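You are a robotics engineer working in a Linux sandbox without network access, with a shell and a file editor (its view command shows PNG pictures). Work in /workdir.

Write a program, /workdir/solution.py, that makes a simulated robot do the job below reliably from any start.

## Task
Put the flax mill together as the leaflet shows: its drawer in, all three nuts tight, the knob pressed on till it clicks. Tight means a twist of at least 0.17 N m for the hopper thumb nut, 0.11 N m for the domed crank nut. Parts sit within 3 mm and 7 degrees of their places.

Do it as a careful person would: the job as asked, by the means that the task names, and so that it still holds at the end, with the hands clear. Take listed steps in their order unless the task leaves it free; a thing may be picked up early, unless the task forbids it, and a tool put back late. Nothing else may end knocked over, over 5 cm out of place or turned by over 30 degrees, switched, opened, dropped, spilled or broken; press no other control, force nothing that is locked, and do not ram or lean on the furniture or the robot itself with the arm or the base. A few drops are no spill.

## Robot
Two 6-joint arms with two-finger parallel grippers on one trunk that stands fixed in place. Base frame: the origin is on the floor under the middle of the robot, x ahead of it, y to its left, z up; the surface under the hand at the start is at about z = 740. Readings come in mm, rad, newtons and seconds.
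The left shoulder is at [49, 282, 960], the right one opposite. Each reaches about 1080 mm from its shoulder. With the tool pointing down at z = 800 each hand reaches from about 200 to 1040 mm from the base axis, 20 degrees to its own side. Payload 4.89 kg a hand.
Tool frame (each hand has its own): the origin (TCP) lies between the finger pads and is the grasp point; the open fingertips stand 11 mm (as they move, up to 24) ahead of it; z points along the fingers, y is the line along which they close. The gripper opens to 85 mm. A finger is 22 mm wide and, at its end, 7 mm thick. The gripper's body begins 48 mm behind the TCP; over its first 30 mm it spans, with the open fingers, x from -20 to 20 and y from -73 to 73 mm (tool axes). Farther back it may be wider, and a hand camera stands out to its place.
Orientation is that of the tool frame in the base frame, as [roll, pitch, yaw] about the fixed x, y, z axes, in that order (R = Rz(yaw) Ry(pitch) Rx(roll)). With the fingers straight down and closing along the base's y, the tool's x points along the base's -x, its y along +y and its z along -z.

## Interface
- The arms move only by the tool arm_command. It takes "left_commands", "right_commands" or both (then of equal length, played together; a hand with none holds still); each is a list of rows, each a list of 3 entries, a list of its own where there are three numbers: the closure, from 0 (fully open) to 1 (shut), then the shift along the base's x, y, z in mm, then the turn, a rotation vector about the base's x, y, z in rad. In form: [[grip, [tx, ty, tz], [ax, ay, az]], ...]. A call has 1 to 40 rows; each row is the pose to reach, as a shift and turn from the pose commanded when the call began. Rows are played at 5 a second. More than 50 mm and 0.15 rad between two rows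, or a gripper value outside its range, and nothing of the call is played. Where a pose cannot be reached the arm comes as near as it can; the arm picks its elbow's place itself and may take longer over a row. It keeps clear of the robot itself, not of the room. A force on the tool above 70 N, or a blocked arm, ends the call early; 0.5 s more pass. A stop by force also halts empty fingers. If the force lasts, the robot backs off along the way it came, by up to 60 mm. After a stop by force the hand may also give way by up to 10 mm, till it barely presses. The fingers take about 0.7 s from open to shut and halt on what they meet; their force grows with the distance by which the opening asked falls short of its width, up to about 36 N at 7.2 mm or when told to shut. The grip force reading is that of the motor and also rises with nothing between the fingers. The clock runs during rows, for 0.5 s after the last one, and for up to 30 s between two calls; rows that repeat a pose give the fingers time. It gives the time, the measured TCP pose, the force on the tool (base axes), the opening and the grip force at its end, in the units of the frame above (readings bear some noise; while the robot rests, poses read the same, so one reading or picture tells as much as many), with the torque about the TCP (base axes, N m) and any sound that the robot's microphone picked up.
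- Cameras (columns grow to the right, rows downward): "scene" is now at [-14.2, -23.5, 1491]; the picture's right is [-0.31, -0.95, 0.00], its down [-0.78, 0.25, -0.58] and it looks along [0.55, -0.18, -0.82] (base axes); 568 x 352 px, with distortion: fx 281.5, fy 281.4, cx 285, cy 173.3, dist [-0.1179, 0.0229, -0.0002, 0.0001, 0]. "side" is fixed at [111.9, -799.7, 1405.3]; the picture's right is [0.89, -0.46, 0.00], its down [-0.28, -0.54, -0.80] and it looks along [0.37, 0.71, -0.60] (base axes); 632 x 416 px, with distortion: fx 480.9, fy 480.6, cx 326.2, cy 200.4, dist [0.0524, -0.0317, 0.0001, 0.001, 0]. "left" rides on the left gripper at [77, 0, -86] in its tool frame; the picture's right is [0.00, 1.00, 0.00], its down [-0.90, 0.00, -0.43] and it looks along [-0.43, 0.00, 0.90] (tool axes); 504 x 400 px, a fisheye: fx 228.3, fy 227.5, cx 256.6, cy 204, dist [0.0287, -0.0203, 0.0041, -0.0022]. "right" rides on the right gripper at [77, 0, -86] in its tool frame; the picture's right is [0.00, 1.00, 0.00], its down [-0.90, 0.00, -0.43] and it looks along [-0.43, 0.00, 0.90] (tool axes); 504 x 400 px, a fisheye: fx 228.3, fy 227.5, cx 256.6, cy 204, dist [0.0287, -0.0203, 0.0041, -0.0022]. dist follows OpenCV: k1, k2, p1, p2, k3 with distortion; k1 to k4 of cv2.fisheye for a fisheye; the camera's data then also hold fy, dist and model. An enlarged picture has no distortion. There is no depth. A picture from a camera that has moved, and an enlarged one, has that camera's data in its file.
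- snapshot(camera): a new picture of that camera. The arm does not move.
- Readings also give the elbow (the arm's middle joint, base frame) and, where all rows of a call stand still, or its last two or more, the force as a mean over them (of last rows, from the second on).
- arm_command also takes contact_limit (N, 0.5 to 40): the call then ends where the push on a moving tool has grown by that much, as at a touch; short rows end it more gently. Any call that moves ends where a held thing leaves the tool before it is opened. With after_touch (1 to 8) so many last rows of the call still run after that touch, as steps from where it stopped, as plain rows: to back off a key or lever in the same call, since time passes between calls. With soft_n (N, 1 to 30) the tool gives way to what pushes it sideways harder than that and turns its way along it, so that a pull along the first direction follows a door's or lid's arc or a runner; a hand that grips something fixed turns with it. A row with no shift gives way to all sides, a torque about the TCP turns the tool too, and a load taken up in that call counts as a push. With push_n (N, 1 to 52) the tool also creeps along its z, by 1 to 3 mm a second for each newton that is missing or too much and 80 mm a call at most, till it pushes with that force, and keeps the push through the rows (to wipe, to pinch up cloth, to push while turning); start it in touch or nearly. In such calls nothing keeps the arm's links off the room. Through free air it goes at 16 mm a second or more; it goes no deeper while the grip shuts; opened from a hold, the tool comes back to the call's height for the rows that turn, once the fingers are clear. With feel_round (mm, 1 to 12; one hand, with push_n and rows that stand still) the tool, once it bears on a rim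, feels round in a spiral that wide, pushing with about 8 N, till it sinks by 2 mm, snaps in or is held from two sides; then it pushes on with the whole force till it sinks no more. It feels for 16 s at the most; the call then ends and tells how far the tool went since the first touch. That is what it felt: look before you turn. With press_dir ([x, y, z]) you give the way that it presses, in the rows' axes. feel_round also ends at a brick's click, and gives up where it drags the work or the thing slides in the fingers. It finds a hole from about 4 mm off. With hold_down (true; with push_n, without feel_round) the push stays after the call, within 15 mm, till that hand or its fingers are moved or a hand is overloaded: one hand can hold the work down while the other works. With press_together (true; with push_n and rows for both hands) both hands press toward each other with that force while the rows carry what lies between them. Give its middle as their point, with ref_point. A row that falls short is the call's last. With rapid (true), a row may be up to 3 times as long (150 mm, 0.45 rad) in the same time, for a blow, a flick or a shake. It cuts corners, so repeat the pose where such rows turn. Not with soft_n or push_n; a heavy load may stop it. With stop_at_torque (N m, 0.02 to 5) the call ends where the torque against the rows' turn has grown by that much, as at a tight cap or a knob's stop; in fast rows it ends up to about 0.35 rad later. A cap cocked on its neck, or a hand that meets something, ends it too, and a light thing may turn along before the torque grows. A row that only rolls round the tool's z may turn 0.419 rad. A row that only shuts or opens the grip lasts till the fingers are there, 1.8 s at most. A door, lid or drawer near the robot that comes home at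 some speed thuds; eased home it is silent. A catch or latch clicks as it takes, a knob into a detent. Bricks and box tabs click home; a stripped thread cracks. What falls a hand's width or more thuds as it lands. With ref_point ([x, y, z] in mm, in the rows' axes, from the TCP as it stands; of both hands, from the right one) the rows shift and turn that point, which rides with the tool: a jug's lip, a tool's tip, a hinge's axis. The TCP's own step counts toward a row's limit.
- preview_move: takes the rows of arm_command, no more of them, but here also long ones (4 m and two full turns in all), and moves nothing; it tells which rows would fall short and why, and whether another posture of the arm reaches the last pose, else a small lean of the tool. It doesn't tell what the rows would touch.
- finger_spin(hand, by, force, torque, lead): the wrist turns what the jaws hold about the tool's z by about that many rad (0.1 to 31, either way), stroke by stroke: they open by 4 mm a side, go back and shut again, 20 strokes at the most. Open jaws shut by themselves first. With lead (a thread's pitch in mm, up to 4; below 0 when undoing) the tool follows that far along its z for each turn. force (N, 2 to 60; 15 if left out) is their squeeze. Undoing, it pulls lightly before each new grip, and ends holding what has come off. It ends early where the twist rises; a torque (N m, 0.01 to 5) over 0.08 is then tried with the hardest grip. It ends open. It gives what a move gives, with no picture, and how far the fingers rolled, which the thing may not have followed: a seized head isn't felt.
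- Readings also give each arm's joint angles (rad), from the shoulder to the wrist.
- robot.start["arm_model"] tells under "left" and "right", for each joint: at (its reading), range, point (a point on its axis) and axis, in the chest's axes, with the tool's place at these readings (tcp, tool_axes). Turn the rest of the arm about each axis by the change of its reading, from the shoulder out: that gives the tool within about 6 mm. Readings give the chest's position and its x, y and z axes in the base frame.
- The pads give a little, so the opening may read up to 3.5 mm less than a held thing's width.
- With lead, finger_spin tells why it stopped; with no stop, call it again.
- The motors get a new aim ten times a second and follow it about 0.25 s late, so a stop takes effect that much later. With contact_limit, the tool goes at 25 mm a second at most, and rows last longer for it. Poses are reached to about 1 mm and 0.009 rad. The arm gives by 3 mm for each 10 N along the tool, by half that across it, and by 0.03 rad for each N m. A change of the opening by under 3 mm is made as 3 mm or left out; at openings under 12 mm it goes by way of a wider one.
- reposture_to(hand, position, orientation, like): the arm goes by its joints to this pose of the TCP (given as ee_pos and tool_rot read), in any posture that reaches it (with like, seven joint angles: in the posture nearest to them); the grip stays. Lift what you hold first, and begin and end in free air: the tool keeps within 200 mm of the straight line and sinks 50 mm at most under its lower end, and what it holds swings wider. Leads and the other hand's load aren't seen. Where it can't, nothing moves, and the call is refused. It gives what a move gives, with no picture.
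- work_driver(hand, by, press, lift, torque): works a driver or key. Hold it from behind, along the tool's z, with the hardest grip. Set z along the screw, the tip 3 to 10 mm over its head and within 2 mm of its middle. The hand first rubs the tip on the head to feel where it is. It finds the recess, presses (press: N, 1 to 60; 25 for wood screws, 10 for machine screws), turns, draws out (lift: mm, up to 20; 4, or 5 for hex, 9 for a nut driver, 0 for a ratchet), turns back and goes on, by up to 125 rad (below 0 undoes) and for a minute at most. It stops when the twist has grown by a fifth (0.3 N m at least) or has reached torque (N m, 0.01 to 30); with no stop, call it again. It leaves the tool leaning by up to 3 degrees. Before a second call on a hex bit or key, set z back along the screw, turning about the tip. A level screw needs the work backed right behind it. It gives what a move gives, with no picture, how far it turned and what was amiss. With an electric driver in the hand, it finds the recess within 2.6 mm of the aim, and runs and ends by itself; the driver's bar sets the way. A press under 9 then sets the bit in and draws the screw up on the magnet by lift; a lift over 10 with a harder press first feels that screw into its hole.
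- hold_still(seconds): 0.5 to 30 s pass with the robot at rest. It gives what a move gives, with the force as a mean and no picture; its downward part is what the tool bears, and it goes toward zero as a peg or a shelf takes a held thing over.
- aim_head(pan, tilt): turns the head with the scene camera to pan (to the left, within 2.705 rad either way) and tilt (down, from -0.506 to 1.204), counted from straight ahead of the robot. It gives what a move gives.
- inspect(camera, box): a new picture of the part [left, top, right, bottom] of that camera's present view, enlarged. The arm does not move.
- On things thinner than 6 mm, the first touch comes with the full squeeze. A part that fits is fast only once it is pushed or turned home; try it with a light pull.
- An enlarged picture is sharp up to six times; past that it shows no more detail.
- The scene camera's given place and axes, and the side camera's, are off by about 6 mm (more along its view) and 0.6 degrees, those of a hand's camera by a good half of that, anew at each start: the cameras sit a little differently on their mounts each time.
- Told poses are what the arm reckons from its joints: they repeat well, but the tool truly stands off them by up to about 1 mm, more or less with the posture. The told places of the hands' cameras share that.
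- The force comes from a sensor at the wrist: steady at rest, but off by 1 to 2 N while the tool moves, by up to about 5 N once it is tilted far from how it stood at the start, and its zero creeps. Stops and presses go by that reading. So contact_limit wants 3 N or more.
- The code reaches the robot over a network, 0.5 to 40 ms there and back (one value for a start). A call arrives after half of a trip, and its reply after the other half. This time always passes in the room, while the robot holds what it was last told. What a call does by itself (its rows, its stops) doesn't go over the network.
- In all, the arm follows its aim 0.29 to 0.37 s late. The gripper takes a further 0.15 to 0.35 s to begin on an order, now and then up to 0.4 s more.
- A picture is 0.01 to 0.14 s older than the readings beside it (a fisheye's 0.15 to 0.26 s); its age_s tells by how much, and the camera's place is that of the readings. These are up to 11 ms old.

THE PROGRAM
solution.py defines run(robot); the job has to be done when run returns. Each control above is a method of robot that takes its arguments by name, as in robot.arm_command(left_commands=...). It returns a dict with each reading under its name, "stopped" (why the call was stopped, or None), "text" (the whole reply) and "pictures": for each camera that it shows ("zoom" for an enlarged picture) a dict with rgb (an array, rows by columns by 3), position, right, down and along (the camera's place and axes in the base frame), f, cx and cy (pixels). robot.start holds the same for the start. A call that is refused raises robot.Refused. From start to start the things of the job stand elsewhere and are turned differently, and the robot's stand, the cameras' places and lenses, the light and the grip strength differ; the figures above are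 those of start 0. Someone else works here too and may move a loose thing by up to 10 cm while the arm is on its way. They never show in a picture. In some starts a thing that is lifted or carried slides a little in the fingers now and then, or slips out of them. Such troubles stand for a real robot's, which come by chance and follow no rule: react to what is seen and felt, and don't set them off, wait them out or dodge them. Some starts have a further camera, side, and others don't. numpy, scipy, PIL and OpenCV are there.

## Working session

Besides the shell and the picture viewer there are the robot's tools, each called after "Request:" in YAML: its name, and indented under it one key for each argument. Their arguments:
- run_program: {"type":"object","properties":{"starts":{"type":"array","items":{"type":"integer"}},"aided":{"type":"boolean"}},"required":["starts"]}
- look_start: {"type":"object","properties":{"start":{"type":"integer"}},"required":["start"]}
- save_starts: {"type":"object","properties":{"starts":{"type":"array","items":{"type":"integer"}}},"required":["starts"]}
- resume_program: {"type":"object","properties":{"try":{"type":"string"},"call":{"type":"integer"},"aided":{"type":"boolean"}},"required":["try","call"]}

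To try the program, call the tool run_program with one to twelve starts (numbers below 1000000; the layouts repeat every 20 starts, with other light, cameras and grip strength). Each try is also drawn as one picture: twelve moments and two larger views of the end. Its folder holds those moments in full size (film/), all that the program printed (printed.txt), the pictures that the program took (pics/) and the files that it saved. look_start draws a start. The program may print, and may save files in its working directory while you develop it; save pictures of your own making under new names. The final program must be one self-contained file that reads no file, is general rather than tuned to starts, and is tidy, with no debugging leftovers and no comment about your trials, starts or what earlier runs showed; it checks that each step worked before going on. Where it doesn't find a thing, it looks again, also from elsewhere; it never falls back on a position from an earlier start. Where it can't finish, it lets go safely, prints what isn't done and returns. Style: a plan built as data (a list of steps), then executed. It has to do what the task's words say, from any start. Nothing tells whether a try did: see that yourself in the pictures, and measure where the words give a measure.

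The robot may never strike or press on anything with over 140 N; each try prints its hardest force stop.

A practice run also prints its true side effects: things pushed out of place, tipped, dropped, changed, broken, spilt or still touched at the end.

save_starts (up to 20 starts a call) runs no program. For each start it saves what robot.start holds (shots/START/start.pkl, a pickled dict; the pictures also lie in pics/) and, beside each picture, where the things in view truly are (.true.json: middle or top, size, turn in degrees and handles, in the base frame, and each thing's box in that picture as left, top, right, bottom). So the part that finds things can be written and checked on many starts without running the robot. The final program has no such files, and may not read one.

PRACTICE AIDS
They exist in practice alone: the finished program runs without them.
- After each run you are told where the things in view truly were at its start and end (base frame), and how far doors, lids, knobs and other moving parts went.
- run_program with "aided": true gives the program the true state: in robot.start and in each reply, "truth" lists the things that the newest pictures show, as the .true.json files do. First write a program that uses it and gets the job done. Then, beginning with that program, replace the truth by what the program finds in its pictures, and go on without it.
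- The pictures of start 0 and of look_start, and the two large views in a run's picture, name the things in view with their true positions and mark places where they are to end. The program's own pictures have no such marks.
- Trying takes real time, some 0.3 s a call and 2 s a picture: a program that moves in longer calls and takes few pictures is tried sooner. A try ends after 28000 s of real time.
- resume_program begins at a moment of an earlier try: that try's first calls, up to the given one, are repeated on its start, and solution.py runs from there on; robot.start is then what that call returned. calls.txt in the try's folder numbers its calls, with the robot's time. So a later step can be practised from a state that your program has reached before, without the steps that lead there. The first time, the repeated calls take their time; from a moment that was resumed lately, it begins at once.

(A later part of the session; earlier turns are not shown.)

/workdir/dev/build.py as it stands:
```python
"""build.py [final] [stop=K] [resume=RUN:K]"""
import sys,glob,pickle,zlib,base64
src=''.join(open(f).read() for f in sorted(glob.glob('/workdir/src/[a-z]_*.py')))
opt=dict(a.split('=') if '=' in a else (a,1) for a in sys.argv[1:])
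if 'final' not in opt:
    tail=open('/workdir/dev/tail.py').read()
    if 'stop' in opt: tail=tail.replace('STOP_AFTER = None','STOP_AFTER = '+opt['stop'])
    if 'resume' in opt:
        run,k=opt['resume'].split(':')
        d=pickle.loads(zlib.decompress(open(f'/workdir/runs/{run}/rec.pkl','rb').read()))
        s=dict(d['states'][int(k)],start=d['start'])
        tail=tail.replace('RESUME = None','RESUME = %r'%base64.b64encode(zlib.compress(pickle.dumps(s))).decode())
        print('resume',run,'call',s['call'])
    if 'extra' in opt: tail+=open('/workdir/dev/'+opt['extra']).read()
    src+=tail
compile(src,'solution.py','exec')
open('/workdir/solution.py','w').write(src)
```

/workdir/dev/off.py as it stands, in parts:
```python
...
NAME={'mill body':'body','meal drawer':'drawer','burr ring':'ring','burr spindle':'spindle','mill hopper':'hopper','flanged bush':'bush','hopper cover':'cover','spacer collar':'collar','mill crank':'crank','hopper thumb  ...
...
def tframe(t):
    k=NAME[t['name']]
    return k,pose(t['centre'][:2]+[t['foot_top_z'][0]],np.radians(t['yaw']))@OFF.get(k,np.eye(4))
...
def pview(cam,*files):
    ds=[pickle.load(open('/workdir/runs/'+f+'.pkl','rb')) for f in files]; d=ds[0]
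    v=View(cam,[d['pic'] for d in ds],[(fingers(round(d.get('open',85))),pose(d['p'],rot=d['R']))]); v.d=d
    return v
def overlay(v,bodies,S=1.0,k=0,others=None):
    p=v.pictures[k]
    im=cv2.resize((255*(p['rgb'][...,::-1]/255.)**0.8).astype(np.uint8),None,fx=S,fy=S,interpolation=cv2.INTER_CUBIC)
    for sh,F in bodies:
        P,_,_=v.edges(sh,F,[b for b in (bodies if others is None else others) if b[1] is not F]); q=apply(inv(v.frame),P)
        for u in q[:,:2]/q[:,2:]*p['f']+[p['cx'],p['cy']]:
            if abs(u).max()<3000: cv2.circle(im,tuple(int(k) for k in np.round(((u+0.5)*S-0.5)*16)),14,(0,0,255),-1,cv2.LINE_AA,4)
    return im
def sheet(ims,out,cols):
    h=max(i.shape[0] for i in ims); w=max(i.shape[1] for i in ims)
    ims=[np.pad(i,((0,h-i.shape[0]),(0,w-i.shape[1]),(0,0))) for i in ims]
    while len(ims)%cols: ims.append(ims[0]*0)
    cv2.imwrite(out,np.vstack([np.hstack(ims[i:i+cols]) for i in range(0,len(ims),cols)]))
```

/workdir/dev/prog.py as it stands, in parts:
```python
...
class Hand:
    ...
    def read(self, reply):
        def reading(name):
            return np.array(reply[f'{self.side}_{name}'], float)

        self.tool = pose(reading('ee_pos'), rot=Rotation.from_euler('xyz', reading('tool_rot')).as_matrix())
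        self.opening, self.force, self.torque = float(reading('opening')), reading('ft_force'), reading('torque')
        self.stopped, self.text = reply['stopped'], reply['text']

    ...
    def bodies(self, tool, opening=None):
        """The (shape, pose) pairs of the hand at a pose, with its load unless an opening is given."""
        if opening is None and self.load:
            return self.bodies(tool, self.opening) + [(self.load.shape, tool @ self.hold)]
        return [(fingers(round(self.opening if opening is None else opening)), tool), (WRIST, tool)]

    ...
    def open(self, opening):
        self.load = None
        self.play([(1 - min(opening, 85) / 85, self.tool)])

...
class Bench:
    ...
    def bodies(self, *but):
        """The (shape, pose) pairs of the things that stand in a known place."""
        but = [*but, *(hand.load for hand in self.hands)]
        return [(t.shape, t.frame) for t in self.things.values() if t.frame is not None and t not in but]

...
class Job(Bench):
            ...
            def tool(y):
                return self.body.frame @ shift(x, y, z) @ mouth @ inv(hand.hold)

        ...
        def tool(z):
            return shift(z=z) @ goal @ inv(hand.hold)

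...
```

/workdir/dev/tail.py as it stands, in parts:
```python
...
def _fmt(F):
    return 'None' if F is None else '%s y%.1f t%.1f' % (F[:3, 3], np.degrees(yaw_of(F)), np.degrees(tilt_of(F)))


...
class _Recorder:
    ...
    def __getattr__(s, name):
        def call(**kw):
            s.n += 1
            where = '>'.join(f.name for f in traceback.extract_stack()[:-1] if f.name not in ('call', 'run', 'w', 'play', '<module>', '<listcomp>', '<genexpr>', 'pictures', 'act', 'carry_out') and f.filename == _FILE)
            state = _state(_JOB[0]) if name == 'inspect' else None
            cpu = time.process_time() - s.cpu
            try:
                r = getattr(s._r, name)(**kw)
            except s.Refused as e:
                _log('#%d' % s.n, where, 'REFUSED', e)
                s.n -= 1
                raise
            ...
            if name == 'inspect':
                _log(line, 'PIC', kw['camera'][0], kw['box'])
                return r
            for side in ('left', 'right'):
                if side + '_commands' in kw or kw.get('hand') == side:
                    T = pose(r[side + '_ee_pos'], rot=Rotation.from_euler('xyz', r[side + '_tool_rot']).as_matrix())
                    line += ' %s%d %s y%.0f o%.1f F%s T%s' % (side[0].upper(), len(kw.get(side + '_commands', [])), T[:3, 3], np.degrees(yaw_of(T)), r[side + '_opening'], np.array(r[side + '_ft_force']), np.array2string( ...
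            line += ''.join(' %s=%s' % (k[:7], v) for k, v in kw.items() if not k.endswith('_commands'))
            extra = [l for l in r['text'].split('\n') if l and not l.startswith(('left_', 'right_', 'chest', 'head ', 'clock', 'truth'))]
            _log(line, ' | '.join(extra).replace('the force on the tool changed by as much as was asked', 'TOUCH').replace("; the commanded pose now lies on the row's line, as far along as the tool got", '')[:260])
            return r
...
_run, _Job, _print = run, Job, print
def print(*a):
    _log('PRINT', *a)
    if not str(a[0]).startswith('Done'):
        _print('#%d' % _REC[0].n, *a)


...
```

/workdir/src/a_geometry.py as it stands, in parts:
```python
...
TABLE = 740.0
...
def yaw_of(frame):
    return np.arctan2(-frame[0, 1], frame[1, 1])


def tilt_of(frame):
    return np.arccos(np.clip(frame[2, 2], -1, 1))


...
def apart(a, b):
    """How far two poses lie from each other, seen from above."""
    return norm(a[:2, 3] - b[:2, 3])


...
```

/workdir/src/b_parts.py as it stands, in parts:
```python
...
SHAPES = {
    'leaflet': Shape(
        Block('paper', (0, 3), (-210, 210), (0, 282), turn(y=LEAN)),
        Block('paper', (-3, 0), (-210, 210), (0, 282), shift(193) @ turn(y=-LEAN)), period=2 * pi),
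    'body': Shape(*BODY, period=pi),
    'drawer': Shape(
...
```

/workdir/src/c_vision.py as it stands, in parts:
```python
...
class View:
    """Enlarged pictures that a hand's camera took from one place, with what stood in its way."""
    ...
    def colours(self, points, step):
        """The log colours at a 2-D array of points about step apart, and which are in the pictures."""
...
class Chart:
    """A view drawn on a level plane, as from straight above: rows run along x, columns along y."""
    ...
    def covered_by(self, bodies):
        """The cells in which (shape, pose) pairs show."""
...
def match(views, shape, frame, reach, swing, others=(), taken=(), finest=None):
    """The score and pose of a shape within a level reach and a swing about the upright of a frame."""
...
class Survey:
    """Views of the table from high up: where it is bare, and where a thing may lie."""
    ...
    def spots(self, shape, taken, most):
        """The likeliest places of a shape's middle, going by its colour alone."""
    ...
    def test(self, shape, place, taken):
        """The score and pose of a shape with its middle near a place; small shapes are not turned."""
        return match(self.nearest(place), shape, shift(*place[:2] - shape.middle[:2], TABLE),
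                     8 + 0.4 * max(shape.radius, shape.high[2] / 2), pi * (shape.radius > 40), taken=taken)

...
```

```bash
cd /workdir && python3 - <<'EOF'
s=open('dev/tail.py').read()
s=s.replace("('left_', 'right_', 'chest', 'head ', 'clock', 'truth')","('left_', 'right_', 'chest', 'head ', 'clock', 'truth', 'left joints allow', 'right joints allow')")
s=s.replace("""'act', 'carry_out')""","""'act', 'carry_out', 'move', 'look', 'use', 'fetch', 'put_on', 'slide_in', 'get_bearings')""")
s=s.replace("""' | '.join(extra).replace(""","""' | '.join(extra).replace(' hand)', ')').replace('stopped in row', 'STOP').replace(""")
open('dev/tail.py','w').write(s)
EOF
cat > dev/rec.py <<'EOF'
from off import *
import zlib,os
from PIL import Image
class FakeRobot:
    def __init__(s,start): s.start=dict(start,text=start.get('text',''))
class Rec:
    def __init__(s,run):
        s.dir='/workdir/runs/'+run; d=pickle.loads(zlib.decompress(open(s.dir+'/rec.pkl','rb').read()))
        s.calls={c[0]:c for c in d['calls']}; s.states=d['states']; s.start=d['start']
    def job(s,n):
        st=s.calls[n][5]; job=Job(FakeRobot(s.start))
        for k,d in st['things'].items(): vars(job.things[k]).update(pickle.loads(pickle.dumps(d)))
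        for h,d in zip(job.hands,st['hands']):
            vars(h).update({k:v for k,v in d.items() if k[0]!='_'}); h.load=job.things.get(d['_load']); vars(h.camera).update(pickle.loads(pickle.dumps(d['_cam'])))
        vars(job).update(st['job'])
        return job
    def pic(s,n):
        return dict(s.calls[n][4]['pictures']['zoom'],rgb=np.array(Image.open('%s/pics/%03d_zoom.png'%(s.dir,n)).convert('RGB')))
    def view(s,*ns,with_load=True,camera=None):
        job=s.job(ns[0]); hand=job.hands[s.calls[ns[0]][3]['camera']=='right']
        hid=hand.bodies(hand.tool)
        v=View(camera or hand.camera,[s.pic(n) for n in ns],hid[:1]+hid[2:]*with_load); v.job=job; v.hand=hand; v.n=ns[0]
        return v
    def truth(s,n,kind,near=None):
        t=s.calls[n][4].get('truth') or []; t=t.get('things',t) if isinstance(t,dict) else t
        Fs=[tframe(x)[1] for x in t if NAME.get(x['name'])==kind]
        if not Fs: return None
        return min(Fs,key=lambda F:apart(F,near)) if near is not None else Fs[0]
    def pics(s,word=''): return [n for n,c in s.calls.items() if c[1]=='inspect' and word in c[2]]
def fmt(F): return '%s y%.1f t%.1f'%(np.round(F[:3,3],1),np.degrees(yaw_of(F)),np.degrees(tilt_of(F)))
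def label(im,t): cv2.putText(im,str(t),(4,16),0,0.55,(0,255,255),1,cv2.LINE_AA); return im
EOF
cat > dev/lg.py <<'EOF'
"""lg.py RUN [from] [to]  compact log"""
import sys,re
run=sys.argv[1]; a=int(sys.argv[2]) if len(sys.argv)>2 else 0; b=int(sys.argv[3]) if len(sys.argv)>3 else 9999
n=0
for l in open(f'/workdir/runs/{run}/log.txt'):
    m=re.match(r'#(\d+)',l)
    if m: n=int(m.group(1))
    if a<=n<=b:
        l=re.sub(r' ?(left|right) joints allow a turn about the tool.s z of: \[.*?\]','',l.rstrip())
        l=re.sub(r'\[ +','[',l); l=re.sub(r' +\]',']',l); l=re.sub(r'(?<=\S) +',' ',l)
        if 'T' not in sys.argv[4:]: l=re.sub(r' T\[.*?\]','',l)
        if 'PIC' in l: l=l[:l.index('PIC')+5]
        print(l[:200])
EOF
python3 dev/lg.py 018_start3 28 31; python3 dev/lg.py 018_start3 86 89; python3 dev/lg.py 018_start5 28 34;  python3 dev/lg.py 018_start5 76 80; python3 dev/lg.py 018_start1 118 160
```

```text
#28 t42 get_bearings>set_up_camera>look PIC r
      match body 0.37 moved [8.3 1.7 0.]
      match body 0.42 moved [4.4 2.8 0.]
      match body 0.37 moved [1.7 2.8 0.]
      match body 0.30 moved [-2.8 2.8 0.]
      match body 0.23 moved [-5.5 3.9 0.]
      match body 0.20 moved [-8.3 3.9 0.]
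      match body 0.17 moved [-4.3 2.8 0.]
      match body 0.46 moved [2.8 2.8 0.]
      match body 0.45 moved [3.8 2.8 0.]
      match body 0.42 moved [4.4 2.8 0.]
      match body 0.40 moved [-0. -1.7 0.]
   = set_up_camera [0. 40.] mount [-1.8 1.7 -6.3] [-0.1 -0.2 0.2] body [584.4 -65.1 740.] y82.4 t0.0 ERR [0.4 0.9 -0.] y0.4 tt0
   = look_round
        leaflet [757. -75.7 740.] y2.6 t0.0 ERR [3.3 1.4 0.] y-0.4 tt0
        body [584.4 -65.1 740.] y-97.6 t0.0 ERR [0.4 0.9 -0.] y0.4 tt0
        drawer [456.6 244.9 740.] y-176.9 t0.0 ERR [-1.2 1. 0.] y-0.9 tt0
        hopper [615.2 140.7 740.] y69.3 t0.0 ERR [-0.8 0.7 0.] y-0.7 tt0
        cover [389.5 -145.6 740.] y-0.0 t0.0 ERR [1.5 1.4 0.] y0.0 tt0
        crank [378.3 -383.2 740.] y83.8 t0.0 ERR [0.3 -0. 0.] y-1.2 tt0
        ring [379.4 -28.1 740.] y-0.0 t0.0 ERR [2.4 -3.1 0.] y-26.0 tt0
        spindle [497.5 -96.4 740.] y-0.0 t0.0 ERR [-181.5 -44.4 0.] y-14.0 tt0
        knob [596.7 -309.8 740.] y-0.0 t0.0 ERR [0.7 1.2 0.] y0.0 tt0
        collar [514.8 -338.4 740.] y-0.0 t0.0 ERR [1.8 -0.4 0.] y0.0 tt0
        thumb nut [680.5 -177. 740.] y-0.0 t0.0 ERR [1.5 1. 0.] y0.0 tt0
        bush [505. -215.7 740.] y-0.0 t0.0 ERR [1. 0.3 0.] y0.0 tt0
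        domed nut [546.9 -233. 740.] y-0.0 t0.0 ERR [1.9 -0. 0.] y0.0 tt0
        thumb nut [624.5 -257.7 740.] y-0.0 t0.0 ERR [1.5 0.3 0.] y0.0 tt0
PRINT Done: find the parts.
STEP 1 slide the drawer into its slot
#29 t55 cpu9 slide_in>make_room>move_aside>pick>travel>move R12 [497.6 -76.6 876.1] y90 o25.9 F[0.7 -0.3 0.]
#30 t55 slide_in>make_room>move_aside>pick>sight>look PIC r
      match spindle 0.14 moved [15.1 -8.7 0.]
PRINT Trying to slide the drawer into its slot: the spindle is not where it was.
#31 t56 recover>move L1 [399.3 429.7 1090.3] y0 o85.0 F[0.4 0. -0.3]
#86 t142 put_on>lower>move R3 [584.3 -66.2 844.2] y54 o42.3 F[0.4 0.3 0.5] contact=5 | stopped in row 3 (right hand): TOUCH
#87 t143 put_on>release>open R1 [584.2 -66.2 844.2] y54 o52.8 F[0.6 -0.2 -0.1]
PRINT Done: seat the burr ring.
STEP 4 stand the spindle in the ring
#88 t146 put_on>fetch>pick>travel>move R9 [587.6 -147.2 879.1] y90 o25.9 F[0.4 0. -0.2]
#89 t146 put_on>fetch>pick>sight>look PIC r
      match spindle 0.12 moved [17. -16.3 0.]
PRINT Trying to stand the spindle in the ring: the spindle is not where it was.
#28 t42 get_bearings>set_up_camera>look PIC r
      match body 0.23 moved [-1.7 -12.8 0.]
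      match body 0.25 moved [0. -10. 0.]
      match body 0.30 moved [0.6 -7.8 0.]
      match body 0.38 moved [2.8 -3.9 0.]
      match body 0.41 moved [3.3 -1.1 0.]
      match body 0.33 moved [5.5 2.8 0.]
      match body 0.28 moved [6.7 5.5 0.]
      match body 0.49 moved [-0. 4.4 0.]
      match body 0.48 moved [0. 3.9 0.]
      match body 0.42 moved [-1.1 2.7 0.]
      match body 0.41 moved [3.3 -1.1 0.]
   = set_up_camera [0. 44.] mount [-3.3 -2.4 5.1] [-0.3 0. -0.1] body [323.6 -27. 740.] y-24.9 t0.0 ERR [0.6 0. 0.] y0.1 tt0
   = look_round
        leaflet [631.2 133.5 740.] y-8.9 t0.0 ERR [3.6 -2.6 0.] y0.1 tt0
        body [323.6 -27. 740.] y155.1 t0.0 ERR [0.6 0. 0.] y0.1 tt0
        drawer [276.4 201.3 740.] y-170.3 t0.0 ERR [-0.6 0.7 0.] y0.7 tt0
        hopper [501. 284.3 740.] y87.7 t0.0 ERR [0. 0.3 0.] y0.7 tt0
        cover [390.6 -227.4 740.] y-0.0 t0.0 ERR [0.6 0.6 0.] y0.0 tt0
        crank [455.3 -63.7 740.] y60.2 t0.0 ERR [-0.6 -0.8 0.] y-0.8 tt0
        ring [246.9 317.5 740.] y-0.0 t0.0 ERR [-0.1 0.5 0.] y12.0 tt0
        spindle [405.4 325.9 740.] y-0.0 t0.0 ERR [-0.6 -0.1 0.] y2.0 tt0
        knob [455.6 -138.3 740.] y-0.0 t0.0 ERR [0.6 0.7 0.] y0.0 tt0
        collar [453.8 78.6 740.] y-0.0 t0.0 ERR [0.8 -1.4 0.] y0.0 tt0
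        thumb nut [550.9 -196. 740.] y-0.0 t0.0 ERR [0.9 0. 0.] y0.0 tt0
        bush [243.2 -311.1 740.] y-0.0 t0.0 ERR [1.2 -0.1 0.] y0.0 tt0
        domed nut [550.9 -72. 740.] y-0.0 t0.0 ERR [0.9 0. 0.] y0.0 tt0
        thumb nut [289.1 -270.3 740.] y-0.0 t0.0 ERR [0.1 0.7 0.] y0.0 tt0
PRINT Done: find the parts.
STEP 1 slide the drawer into its slot
#29 t57 cpu11 slide_in>fetch>pick>use>park>travel>move R14 [399.6 -429.1 1090.1] y-0 o85.2 F[0.3 -0.1 -0.4]
#30 t60 slide_in>fetch>pick>travel>move L12 [282.3 168.3 869.4] y-81 o70.5 F[0.2 -0.2 0.4]
#31 t60 slide_in>fetch>pick>sight>look PIC l
      match drawer 0.45 moved [-0.4 0.5 0.]
   = sight True drawer [275.9 201.5 740.] y-170.7 t0.0 ERR [-1.1 0.9 0.] y0.3 tt0
#32 t62 slide_in>fetch>pick>move L4 [278.1 187.4 807.8] y-81 o70.5 F[-0.1 -0.1 0.3]
#33 t62 slide_in>fetch>pick>sight>look PIC l
      match drawer 0.02 moved [4.4 -5.7 0.]
PRINT Trying to slide the drawer into its slot: the drawer is not where it was.
#34 t63 recover>move L2 [277.7 187.4 874.7] y-80 o70.5 F[0.1 0.2 -0.3]
#76 t125 push_home>open L1 [375.8 77.8 883.8] y-116 o60.0 F[-0.2 0.2 -0.3]
#77 t125 push_home>sight_mill>look PIC l
      match mill 0.34 moved [-0.5 -0.7 0.]
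   = sight_mill body [322.2 -28.9 740.] y154.2 t0.0 ERR [-0.8 -0.9 0.] y-0.8 tt0
      match drawer 0.31 moved [0. -1.1 0.]
PRINT Done: push the drawer home.
STEP 3 seat the burr ring
#78 t130 put_on>fetch>pick>travel>move L15 [264.1 308.5 877.2] y-15 o56.1 F[0.1 -0.3 -0.3]
#79 t130 put_on>fetch>pick>sight>look PIC l
      match ring 0.48 moved [1.3 3.3 0.]
   = sight True ring [246.3 317.1 740.] y-9.8 t0.0 ERR [-0.7 0.1 0.] y2.2 tt0
#80 t132 put_on>fetch>pick>move L4 [258. 311.7 848.4] y-13 o56.1 F[0.3 0.2 -0.2] left hand out of reach, approached as far as the arm can: row 1 (row 1: the arm would meet the robot's body; short by 1
PRINT Trying to seat the burr ring: the left hand did not get there: out of reach.
#118 t181 put_on>fetch>pick>move L4 [580. 180.4 790.2] y36 o56.5 F[0.1 -0.2 -1.]
#119 t181 put_on>fetch>pick>sight>look PIC l
      match ring 0.49 moved [0.3 -0.6 0.]
   = sight True ring [580.9 180.1 740.] y64.2 t0.0 ERR [-0.1 0.1 0.] y0.2 tt0
#120 t183 put_on>fetch>pick>grab>move L3 [581.1 180.5 775.6] y35 o56.5 F[0.2 0.4 0.6] contact=5
#121 t185 put_on>fetch>pick>grab>open L1 [581. 180.5 775.6] y35 o42.5 F[0.2 0.1 0.5]
#122 t185 put_on>fetch>pick>look PIC l
      match ring 0.51 moved [-0. 0. 0.]
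   = pick True score 0.50 ring [581. 180. 740.] y65.0 t0.0 ERR [-0. 0. -0.] y1.0 tt0
#123 t190 put_on>inspect_host>travel>move L18 [573.3 73.4 894.6] y-60 o42.5 F[0.4 0.5 -1.7]
#124 t190 put_on>inspect_host>sight_mill>look PIC l
      match mill 0.47 moved [-0.6 -1.2 0.]
   = sight_mill body [514.7 80. 740.] y-29.1 t0.0 ERR [-0.3 -0. 0.] y-0.1 tt0
   = inspect_host body [514.7 80. 740.] y-29.1 t0.0 ERR [-0.3 -0. 0.] y-0.1 tt0
#125 t192 put_on>lower>move L6 [514.6 80.3 864.2] y-60 o42.5 F[-0.1 0.8 -0.7]
#126 t192 put_on>lower>sight_load>look PIC l
   = sight_load slid 1.0 ring [514.1 79.7 829.4] y-29.2 t0.5 ERR [0.1 -0.3 0.4] y0.8 tt0
#127 t194 put_on>lower>close_in>move L1 [515.4 80.1 860.9] y-60 o42.5 F[-0.6 0.3 -1.6]
#128 t196 put_on>lower>move L3 [515.8 80.2 843.7] y-60 o42.5 F[-0.3 0.4 -0.4] contact=5 | stopped in row 3 (left hand): TOUCH
#129 t197 put_on>release>open L1 [515.8 80.2 843.7] y-60 o53.3 F[-0.4 0.5 -0.3]
PRINT Done: seat the burr ring.
STEP 4 stand the spindle in the ring
#130 t199 put_on>fetch>pick>travel>move L8 [335. 68.6 879.4] y-90 o25.9 F[0. 0.8 0.]
#131 t199 put_on>fetch>pick>sight>look PIC l
      match spindle 0.36 moved [0.4 -0.8 0.]
   = sight True spindle [336. 87.6 740.] y-28.7 t0.0 ERR [0. -0.4 0.] y2.3 tt0
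#132 t203 put_on>fetch>pick>travel>move L14 [336. 87.7 875.7] y-29 o25.9 F[0.5 1. 0.5]
#133 t203 put_on>fetch>pick>sight>look PIC l
      match spindle 0.39 moved [-0.4 0.1 0.]
   = sight True spindle [335.9 87.7 740.] y-36.4 t0.0 ERR [-0.1 -0.3 -0.] y-5.4 tt0
#134 t206 put_on>fetch>pick>grab>move L3 [336. 87.5 850.5] y-36 o25.9 F[0.5 0.4 0.1] contact=5
#135 t207 put_on>fetch>pick>grab>open L1 [336. 87.5 850.5] y-36 o6.8 F[0.5 0.6 0.1]
#136 t207 put_on>fetch>pick>look PIC l
      match spindle 0.32 moved [-0.7 -0.4 0.]
   = pick True score 0.32 spindle [335.2 87.2 740.] y-36.3 t0.0 ERR [-0.8 -0.8 -0.] y-1.3 tt0
#137 t210 put_on>inspect_host>travel>move L10 [479.6 32.3 968.4] y-37 o6.8 F[0.4 0.6 -0.9]
#138 t210 put_on>inspect_host>sight_mill>look PIC l
      match mill 0.45 moved [0.6 0. 0.]
   = sight_mill body [515.3 79.9 740.] y-29.0 t0.0 ERR [0.3 -0.1 0.] y0.0 tt0
   = inspect_host body [515.1 80. 740.] y-29.0 t0.0 ERR [0.1 0. 0.] y0.0 tt0
#139 t213 put_on>lower>move L6 [515.7 80.4 949.5] y-37 o6.8 F[0.4 0. -0.4]
#140 t213 put_on>lower>sight_load>look PIC l
   = sight_load slid 0.3 spindle [515.9 80.2 839.] y-36.8 t0.4 ERR [-0.1 0.2 0.] y-0.8 tt1
#141 t214 put_on>lower>close_in>move L1 [515.5 80.4 946.2] y-37 o6.8 F[0.7 0.3 -0.8]
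#142 t216 put_on>lower>move L3 [516.1 79.9 918.2] y-37 o6.8 F[0.1 0.5 0.3] contact=5 | stopped in row 3 (left hand): TOUCH
#143 t217 put_on>release>open L1 [516.1 79.9 918.2] y-37 o20.2 F[0.1 0.4 -0.2]
PRINT Done: stand the spindle in the ring.
STEP 5 put the hopper on
#144 t220 put_on>fetch>pick>travel>move L10 [625.7 315.3 951.3] y-65 o69.8 F[0.2 0.2 0.2]
#145 t220 put_on>fetch>pick>sight>look PIC l
      match hopper 0.51 moved [-0.9 -0.9 0.]
   = sight True hopper [616.6 332. 740.] y-65.4 t0.0 ERR [-0.4 -0. 0.] y-0.4 tt0
#146 t222 put_on>fetch>pick>move L5 [616.4 332. 816.4] y-65 o69.8 F[0.2 0.8 0.4]
#147 t222 put_on>fetch>pick>sight>look PIC l
      match hopper 0.49 moved [0. -0.6 0.]
   = sight True hopper [616.4 331.7 740.] y-65.5 t0.0 ERR [-0.6 -0.3 -0.] y-0.5 tt0
#148 t224 put_on>fetch>pick>grab>move L3 [616.4 331.8 793.7] y-65 o69.8 F[0.4 -0.5 0.1] contact=5
#149 t227 put_on>fetch>pick>grab>open L1 [616.4 331.8 793.7] y-65 o56.2 F[0.2 0.5 0.2]
#150 t227 put_on>fetch>pick>look PIC l
      match hopper 0.47 moved [-0.9 0. 0.]
   = pick True score 0.47 hopper [615.7 331.5 740.] y-65.5 t0.0 ERR [-0.3 0.5 0.] y-0.5 tt0
#151 t230 put_on>inspect_host>travel>move L14 [486. 27.2 980.2] y-29 o56.2 F[0.1 0.6 -3.5]
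#152 t230 put_on>inspect_host>sight_mill>look PIC l
      match mill 0.36 moved [0. 0.6 0.]
   = sight_mill body [515. 80.5 740.] y-28.8 t0.0 ERR [-0. 0.5 0.] y0.2 tt0
   = inspect_host body [514.8 80.5 740.] y-28.9 t0.0 ERR [-0.2 0.5 0.] y0.1 tt0
#153 t233 put_on>lower>move L6 [515.8 82. 974.2] y-29 o56.2 F[0.2 -0.6 -3.5]
#154 t233 put_on>lower>sight_load>look PIC l
   = sight_load slid 0.3 hopper [515.1 81.4 920.6] y-29.1 t0.2 ERR [-0.9 -0.6 0.6] y-0.1 tt0
#155 t234 put_on>lower>close_in>move L1 [515.9 80.9 971.] y-28 o56.2 F[0. 0.7 -3.3]
#156 t235 put_on>lower>close_in>move L1 [515.1 80.9 971.] y-29 o56.2 F[0.6 0.3 -3.8]
#157 t240 put_on>lower>move L5 [515.5 81. 873.7] y-29 o56.2 F[-0.1 0.1 -2.6] contact=5 | stopped in row 5 (left hand): TOUCH
#158 t242 put_on>release>open L1 [515.5 81. 873.8] y-29 o67.0 F[0.3 0.2 -0.3]
PRINT Done: put the hopper on.
```

```bash
cd /workdir/dev && grep "^#80 " ../runs/018_start5/log.txt | cut -c180-600; cat > v1.py <<'EOF'
from rec import *
ims=[]
for run,n,k in [('018_start1',69,'ring'),('018_start1',71,'ring'),('018_start1',74,'ring'),('018_start5',33,'drawer'),('018_start3',30,'spindle'),('018_start1',133,'spindle')]:
    R=Rec(run); v=R.view(n); t=v.job.things[k]; F=R.truth(n,k)
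    ims.append(label(overlay(v,[(t.shape,F)] if F is not None else []),(run,n)))
sheet(ims,'../pics/v.png',3)
EOF
python3 v1.py
```

```text
e arm would meet the robot's body; short by 15.0 mm and 0.017 rad) | left joints allow a turn about the tool's z of: [2.618, 0.0]Traceback (most recent call last):
  File "/workdir/dev/v1.py", line 4, in <module>
    R=Rec(run); v=R.view(n); t=v.job.things[k]; F=R.truth(n,k)
                  ~~~~~~^^^
  File "/workdir/dev/rec.py", line 22, in view
    v=View(camera or hand.camera,[s.pic(n) for n in ns],hid[:1]+hid[2:]*with_load); v.job=job; v.hand=hand; v.n=ns[0]
                                  ~~~~~^^^
  File "/workdir/dev/rec.py", line 18, in pic
    return dict(s.calls[n][4]['pictures']['zoom'],rgb=np.array(Image.open('%s/pics/%03d_zoom.png'%(s.dir,n)).convert('RGB')))
                                                               ~~~~~~~~~~^^^^^^^^^^^^^^^^^^^^^^^^^^^^^^^^^^^
    fp = builtins.open(filename, "rb")
FileNotFoundError: [Errno 2] No such file or directory: '/workdir/runs/018_start1/pics/069_zoom.png'
```

View /workdir/pics/v.png

```text
The path /workdir/pics/v.png does not exist. Please provide a valid path.
```

```bash
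cd /workdir && ls runs/018_start1 runs/018_start1/pics runs/018_start5/pics runs/018_start3/pics | tr '\n' ' '; ls -la runs/018_start1/; head -5 runs/018_start1/calls.txt; cat runs/018_start1/printed.txt
```

```text
runs/018_start1: calls.txt film film.png log.txt pics printed.txt rec.pkl solution.py  runs/018_start1/pics: 000_left.json 000_left.png 000_right.json 000_right.png 000_scene.json 000_scene.png 000_side.json 000_side.png 003_zoom.json 003_zoom.png 004_zoom.json 004_zoom.png 005_zoom.json 005_zoom.png 006_zoom.json 006_zoom.png 007_zoom.json 007_zoom.png 008_zoom.json 008_zoom.png 009_zoom.json 009_zoom.png 010_zoom.json 010_zoom.png 014_zoom.json 014_zoom.png 016_zoom.json 016_zoom.png 019_zoom.json 019_zoom.png 022_zoom.json 022_zoom.png 026_zoom.json 026_zoom.png 028_zoom.json 028_zoom.png 031_zoom.json 031_zoom.png 034_zoom.json 034_zoom.png 037_zoom.json 037_zoom.png 039_zoom.json 039_zoom.png 043_zoom.json 043_zoom.png 045_zoom.json 045_zoom.png 052_zoom.json 052_zoom.png 054_zoom.json 054_zoom.png 058_zoom.json 058_zoom.png 061_zoom.json 061_zoom.png 066_zoom.json 066_zoom.png 083_zoom.json 083_zoom.png 086_zoom.json 086_zoom.png 088_zoom.json 088_zoom.png 092_zoom.json 092_zoom.png 094_zoom.json 094_zoom.png 096_zoom.json 096_zoom.png 104_zoom.json 104_zoom.png 107_zoom.json 107_zoom.png 114_zoom.json 114_zoom.png 117_zoom.json 117_zoom.png 121_zoom.json 121_zoom.png 129_zoom.json 129_zoom.png 130_zoom.json 130_zoom.png 131_zoom.json 131_zoom.png 132_zoom.json 132_zoom.png 133_zoom.json 133_zoom.png 134_zoom.json 134_zoom.png 135_zoom.json 135_zoom.png 136_zoom.json 136_zoom.png 140_zoom.json 140_zoom.png 142_zoom.json 142_zoom.png 146_zoom.json 146_zoom.png 148_zoom.json 148_zoom.png 150_zoom.json 150_zoom.png 156_zoom.json 156_zoom.png 158_zoom.json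 158_zoom.png 162_zoom.json 162_zoom.png 164_zoom.json 164_zoom.png 166_zoom.json 166_zoom.png 172_zoom.json 172_zoom.png 174_zoom.json 174_zoom.png 177_zoom.json 177_zoom.png 179_zoom.json 179_zoom.png 182_zoom.json 182_zoom.png  runs/018_start3/pics: 000_left.json 000_left.png 000_right.json 000_right.png 000_scene.json 000_scene.png 000_side.json 000_side.png 004_zoom.json 004_zoom.png 005_zoom.json 005_zoom.png 006_zoom.json 006_zoom.png 007_zoom.json 007_zoom.png 008_zoom.json 008_zoom.png 009_zoom.json 009_zoom.png 010_zoom.json 010_zoom.png 011_zoom.json 011_zoom.png 015_zoom.json 015_zoom.png 017_zoom.json 017_zoom.png 020_zoom.json 020_zoom.png 023_zoom.json 023_zoom.png 027_zoom.json 027_zoom.png 029_zoom.json 029_zoom.png 032_zoom.json 032_zoom.png 035_zoom.json 035_zoom.png 038_zoom.json 038_zoom.png 044_zoom.json 044_zoom.png 045_zoom.json 045_zoom.png 046_zoom.json 046_zoom.png 047_zoom.json 047_zoom.png 048_zoom.json 048_zoom.png 049_zoom.json 049_zoom.png 050_zoom.json 050_zoom.png 051_zoom.json 051_zoom.png 055_zoom.json 055_zoom.png 058_zoom.json 058_zoom.png 062_zoom.json 062_zoom.png 064_zoom.json 064_zoom.png 069_zoom.json 069_zoom.png 087_zoom.json 087_zoom.png 089_zoom.json 089_zoom.png 092_zoom.json 092_zoom.png 095_zoom.json 095_zoom.png 098_zoom.json 098_zoom.png 100_zoom.json 100_zoom.png 109_zoom.json 109_zoom.png 115_zoom.json 115_zoom.png 116_zoom.json 116_zoom.png 117_zoom.json 117_zoom.png 118_zoom.json 118_zoom.png 119_zoom.json 119_zoom.png 120_zoom.json 120_zoom.png 121_zoom.json 121_zoom.png 122_zoom.json 122_zoom.png 126_zoom.json 126_zoom.png 132_zoom.json 132_zoom.png 133_zoom.json 133_zoom.png 134_zoom.json 134_zoom.png 135_zoom.json 135_zoom.png 136_zoom.json 136_zoom.png 137_zoom.json 137_zoom.png 138_zoom.json 138_zoom.png 139_zoom.json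 139_zoom.png 143_zoom.json 143_zoom.png  runs/018_start5/pics: 000_left.json 000_left.png 000_right.json 000_right.png 000_scene.json 000_scene.png 000_side.json 000_side.png 003_zoom.json 003_zoom.png 004_zoom.json 004_zoom.png 005_zoom.json 005_zoom.png 006_zoom.json 006_zoom.png 007_zoom.json 007_zoom.png 008_zoom.json 008_zoom.png 009_zoom.json 009_zoom.png 010_zoom.json 010_zoom.png 014_zoom.json 014_zoom.png 016_zoom.json 016_zoom.png 019_zoom.json 019_zoom.png 022_zoom.json 022_zoom.png 026_zoom.json 026_zoom.png 028_zoom.json 028_zoom.png 031_zoom.json 031_zoom.png 034_zoom.json 034_zoom.png 038_zoom.json 038_zoom.png 041_zoom.json 041_zoom.png 047_zoom.json 047_zoom.png 048_zoom.json 048_zoom.png 049_zoom.json 049_zoom.png 050_zoom.json 050_zoom.png 051_zoom.json 051_zoom.png 052_zoom.json 052_zoom.png 053_zoom.json 053_zoom.png 054_zoom.json 054_zoom.png 058_zoom.json 058_zoom.png 061_zoom.json 061_zoom.png 064_zoom.json 064_zoom.png 067_zoom.json 067_zoom.png 072_zoom.json 072_zoom.png 080_zoom.json 080_zoom.png 093_zoom.json 093_zoom.png 096_zoom.json 096_zoom.png 103_zoom.json 103_zoom.png 104_zoom.json 104_zoom.png 105_zoom.json 105_zoom.png 106_zoom.json 106_zoom.png 107_zoom.json 107_zoom.png 108_zoom.json 108_zoom.png 109_zoom.json 109_zoom.png 110_zoom.json 110_zoom.png 114_zoom.json 114_zoom.png 121_zoom.json 121_zoom.png 122_zoom.json 122_zoom.png 123_zoom.json 123_zoom.png 124_zoom.json 124_zoom.png 125_zoom.json 125_zoom.png 126_zoom.json 126_zoom.png 127_zoom.json 127_zoom.png 128_zoom.json 128_zoom.png 132_zoom.json 132_zoom.png total 1696
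drwxr-xr-x  4 agent agent    4096 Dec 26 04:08 .
drwxr-xr-x 26 agent agent    4096 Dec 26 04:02 ..
-rw-r--r--  1 agent agent    3379 Jan  1  1970 calls.txt
drwxr-xr-x  2 agent agent    4096 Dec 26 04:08 film
-rw-r--r--  1 agent agent 1433894 Jan  1  1970 film.png
-rw-r--r--  1 agent agent   30669 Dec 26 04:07 log.txt
drwxr-xr-x  2 agent agent    4096 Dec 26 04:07 pics
-rw-r--r--  1 agent agent     108 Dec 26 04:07 printed.txt
-rw-r--r--  1 agent agent  154806 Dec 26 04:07 rec.pkl
-rw-r--r--  1 agent agent   83519 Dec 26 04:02 solution.py
1 2.1 s arm_command
2 4.3 s arm_command
3 4.3 s inspect
4 4.4 s inspect
5 4.4 s inspect
#98 Trying to seat the burr ring: the ring does not go down to its place.
last step 5 calls 158 clock 241.5
```

```bash
cd /workdir && sed -n 8,36p runs/018_start1/calls.txt; awk '{print $4}' runs/018_start1/calls.txt | sort | uniq -c
```

```text
8 4.5 s inspect
9 4.5 s inspect
10 4.5 s inspect
11 10.0 s arm_command
12 11.7 s arm_command
13 11.7 s inspect
14 13.6 s arm_command
15 13.6 s inspect
16 16.2 s arm_command
17 16.2 s inspect
18 21.7 s arm_command
19 21.7 s inspect
20 27.4 s arm_command
21 30.3 s arm_command
22 30.3 s inspect
23 32.2 s arm_command
24 32.2 s inspect
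25 34.9 s arm_command
26 34.9 s inspect
27 40.3 s arm_command
28 40.4 s inspect
29 55.0 s arm_command
30 55.1 s inspect
31 57.7 s arm_command
32 57.7 s inspect
33 59.6 s arm_command
34 60.9 s arm_command
35 60.9 s inspect
36 63.9 s arm_command
     99 arm_command
     59 inspect
```

```bash
cd /workdir/dev && python3 - <<'EOF'
s=open('rec.py').read()
s=s.replace("""s.start=d['start']
""","""s.start=d['start']
        s.files=dict(zip(s.pics()[::-1],sorted(glob.glob(s.dir+'/pics/*_zoom.png'),key=lambda f:-int(os.path.basename(f).split('_')[0]))))
""",1)
s=s.replace("""Image.open('%s/pics/%03d_zoom.png'%(s.dir,n))""","Image.open(s.files[n])")
open('rec.py','w').write(s)
EOF
python3 v1.py
```

```text
(no output)
```

View /workdir/pics/v.png

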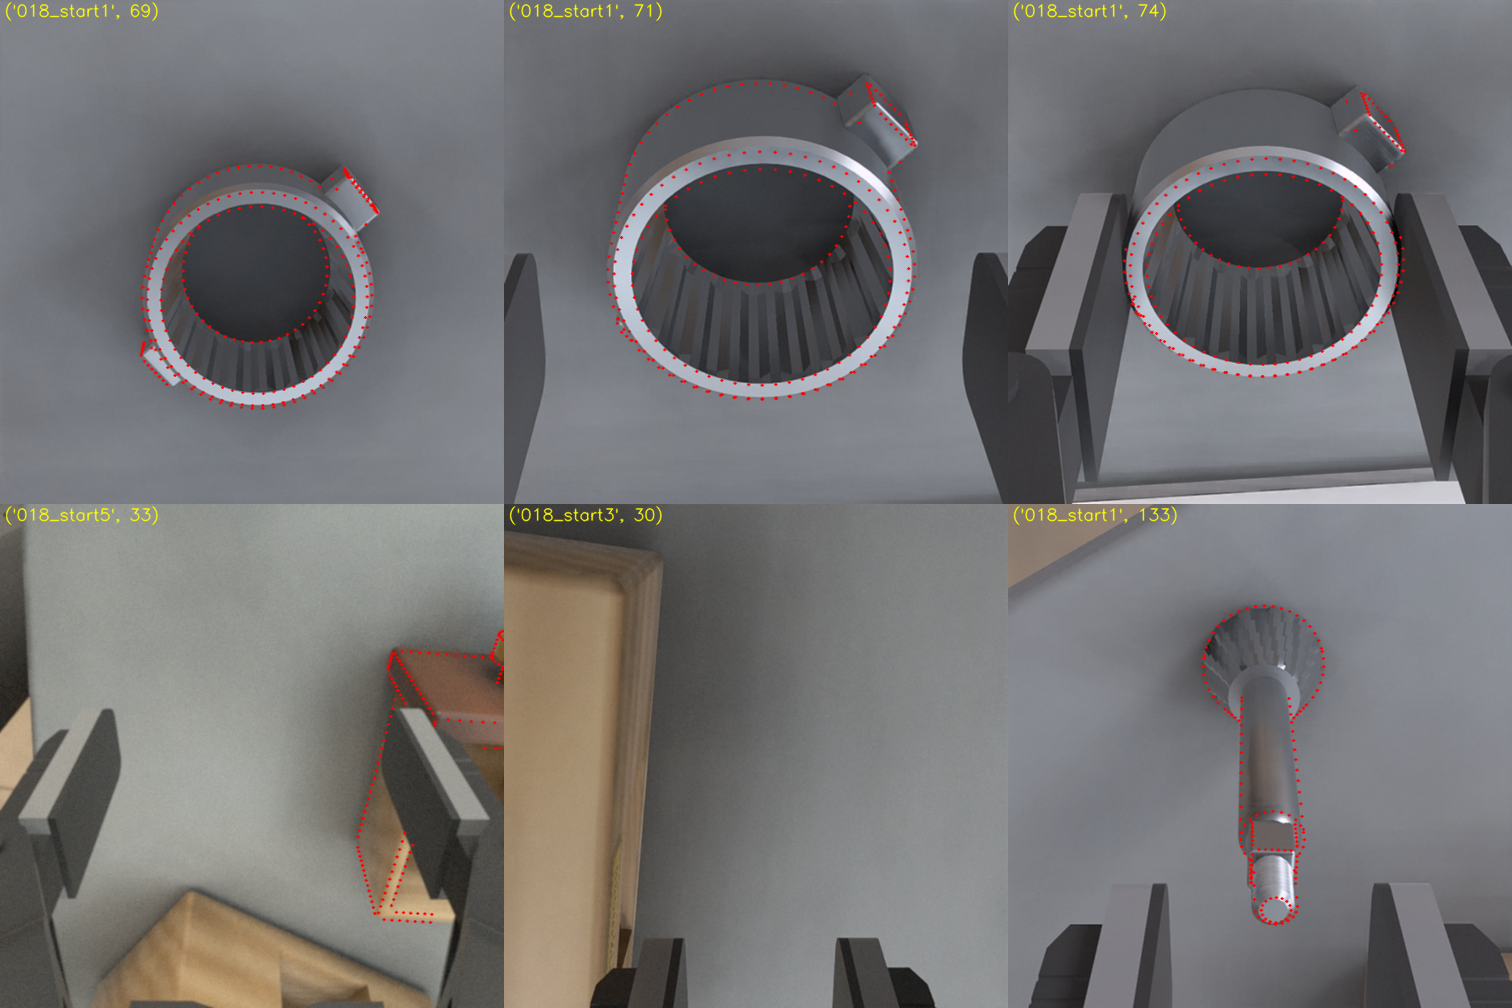

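```bash
cd /workdir/dev && cat > v2.py <<'EOF'
from rec import *
R=Rec('018_start3'); ns=R.pics('overlook')
j=R.job(30)
views=[R.view(*ns[:4],camera=j.hands[0].camera),R.view(*ns[4:8],camera=j.hands[1].camera)]
S=Survey(views); sp=SHAPES['spindle']; T=dict(truth(3))
taken=[(t.shape,t.frame) for n,t in j.things.items() if n in('leaflet','body','drawer','hopper','cover','crank','ring')]
print(T['spindle'][:3,3])
for p in S.spots(sp,taken,12): print(p,'%.2f'%S.test(sp,p,taken)[0])
print('true',S.test(sp,T['spindle'][:3,3]+[0,0,52],taken)[0])
ims=[]
for v in views:
    c=Chart(v,(420,-260),(820,140),TABLE,0.7); col,_=v.colours(c.places,0.7); im=(np.exp(col)-12).clip(0,255).astype(np.uint8)[...,::-1].copy()
    m=c.covered_by(taken); im[m]=im[m]*0.6
    ims.append(im[::-1,::-1])
sheet(ims,'../pics/v.png',2)
EOF
python3 v2.py
```

```text
[679. -52. 740.]
[411.49 215.61 792.15] 0.11
[ 503.49 -335.05  792.15] 0.19
[508.97  15.23 792.15] 0.16
[498.14 -55.17 792.15] 0.23
[414.   136.8  792.15] 0.09
[ 489.93 -123.53  792.15] 0.23
[ 565.86 -318.78  792.15] 0.14
[411.29 166.63 792.15] 0.19
[ 587.55 -180.48  792.15] 0.22
[666.19 -72.01 792.15] 0.39
[503.56 -28.09 792.15] 0.23
[ 487.22 -232.    792.15] 0.17
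true 0.36794576048851013
```

View /workdir/pics/v.png

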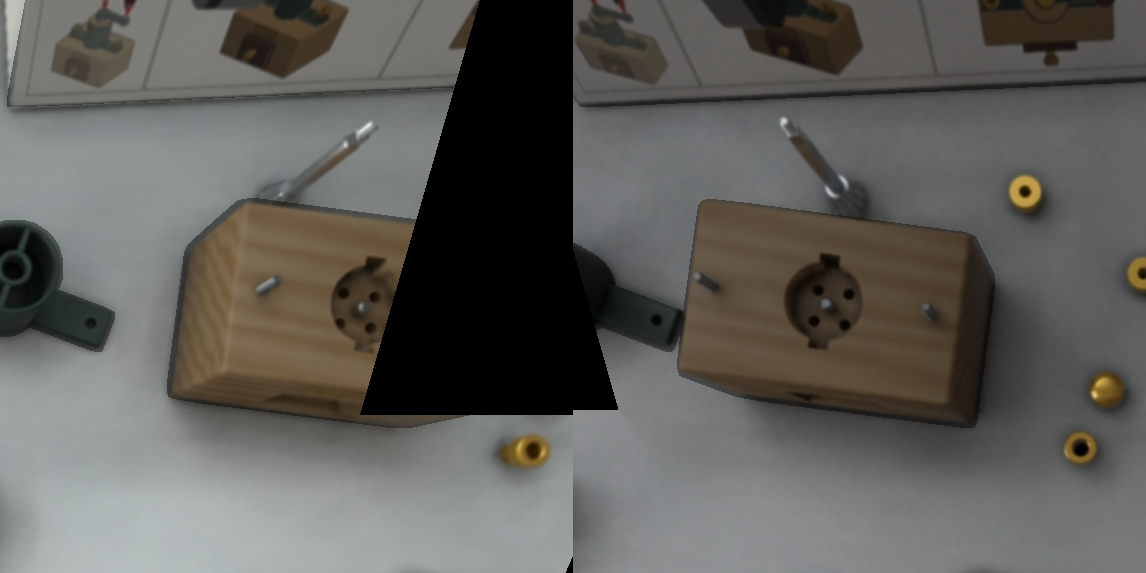

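```bash
cd /workdir && cat > dev/x_prev.py <<'EOF'

_run2 = run
def run(robot):
    for rows in ([[0.5,[0,0,100],[0,0,0]],[0.5,[-270,230,100],[0,0,0.3]],[0.5,[-270,230,-90],[0,0,0.3]]], [[0.5,[0,0,100],[0,0,0]]]):
        r = robot.preview_move(left_commands=rows)
        _print({k: v for k, v in r.items() if k not in ('truth',) and not k.startswith(('left_', 'right_'))})
    _run2(robot)
EOF
python3 dev/build.py resume=018_start1:6 extra=x_prev.py
```

```text
resume 018_start1 call 158
```

Request:
resume_program:
  try: "018_start1"
  call: 158
  aided: true

```text
start 1: the program ran to its end; ended at 749 s after 196 calls; force stops 0; side effects: none; picture: runs/019_start1/film.png
truly, at the start (base frame, mm): mill body middle [515.0, 80.0, 789.0], turned -29.0 degrees; burr ring middle [670.0, 185.0, 751.0], turned -139.0 degrees; burr spindle middle [336.0, 88.0, 792.0], turned -121.0 degrees; mill hopper middle [617.0, 332.0, 766.0], turned -65.0 degrees; flanged bush middle [668.0, -143.0, 751.0], turned -117.0 degrees; hopper cover middle [380.0, -94.0, 744.0], turned 114.0 degrees; spacer collar middle [526.0, -264.0, 745.0], turned -103.0 degrees; mill crank middle [549.0, -68.0, 752.0], turned 175.0 degrees; meal drawer middle [439.0, 302.0, 761.0], turned 94.0 degrees; hopper thumb nut middle [674.0, -29.0, 747.0], turned -19.0 degrees; hopper thumb nut middle [664.0, -97.0, 747.0], turned 57.0 degrees; domed crank nut middle [463.0, -85.0, 749.0], turned -130.0 degrees; crank knob middle [480.0, -143.0, 756.0], turned 58.0 degrees; leaflet middle [842.0, 40.0, 873.0], turned -88.0 degrees
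truly, at the end (base frame, mm): mill body middle [497.0, 103.0, 789.0], turned -14.0 degrees; burr ring middle [498.0, 103.0, 819.0], turned 166.0 degrees; burr spindle middle [497.0, 103.0, 860.0], turned -115.0 degrees; mill hopper middle [497.0, 104.0, 846.0], turned -14.0 degrees; flanged bush middle [668.0, -143.0, 751.0], turned -117.0 degrees; hopper cover middle [380.0, -94.0, 744.0], turned 114.0 degrees; spacer collar middle [526.0, -264.0, 745.0], turned -103.0 degrees; mill crank middle [549.0, -68.0, 752.0], turned 175.0 degrees; meal drawer middle [491.0, 83.0, 773.0], turned -14.0 degrees; hopper thumb nut middle [433.0, 119.0, 833.0], turned -71.0 degrees; hopper thumb nut middle [561.0, 87.0, 833.0], turned -18.0 degrees; domed crank nut middle [420.0, -161.0, 749.0], turned -130.0 degrees; crank knob middle [480.0, -143.0, 756.0], turned 58.0 degrees; leaflet middle [842.0, 40.0, 873.0], turned -88.0 degrees
{'stopped': None, 'text': "left hand would fall short: row 3 (row 3: the arm would meet the robot's body; short by 114.0 mm and 0.0 rad; another posture of the arm reaches the last pose)", 'left hand would fall short': "row 3 (row 3: the arm would meet the robot's body; short by 114.0 mm and 0.0 rad; another posture of the arm reaches the last pose)", 'pictures': {}}
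{'stopped': None, 'text': 'every row is in reach', 'every row is in reach': '', 'pictures': {}}
#218 Trying to tighten the first thumb nut: the thumb nut does not get tight.
#220 Trying to tighten the first thumb nut: the right hand did not get there: stopped in row 3 (right hand): the held thing left the tool; the commanded pose is now the measured one.
#331 Trying to tighten the second thumb nut: the thumb nut does not get tight.
#333 Trying to tighten the second thumb nut: the right hand did not get there: stopped in row 3 (right hand): the held thing left the tool; the commanded pose is now the measured one.
#352 Trying to tighten the second thumb nut: the fingers did not close on the thumb nut.
#352 Not done: tighten the second thumb nut; put the flanged bush in; put the cover on; put the spacer collar on; put the crank on; start the domed nut; tighten the domed nut; set the knob on its pin; press the knob till it clicks; take the hands away.
last step 9 calls 352 clock 748.9
```

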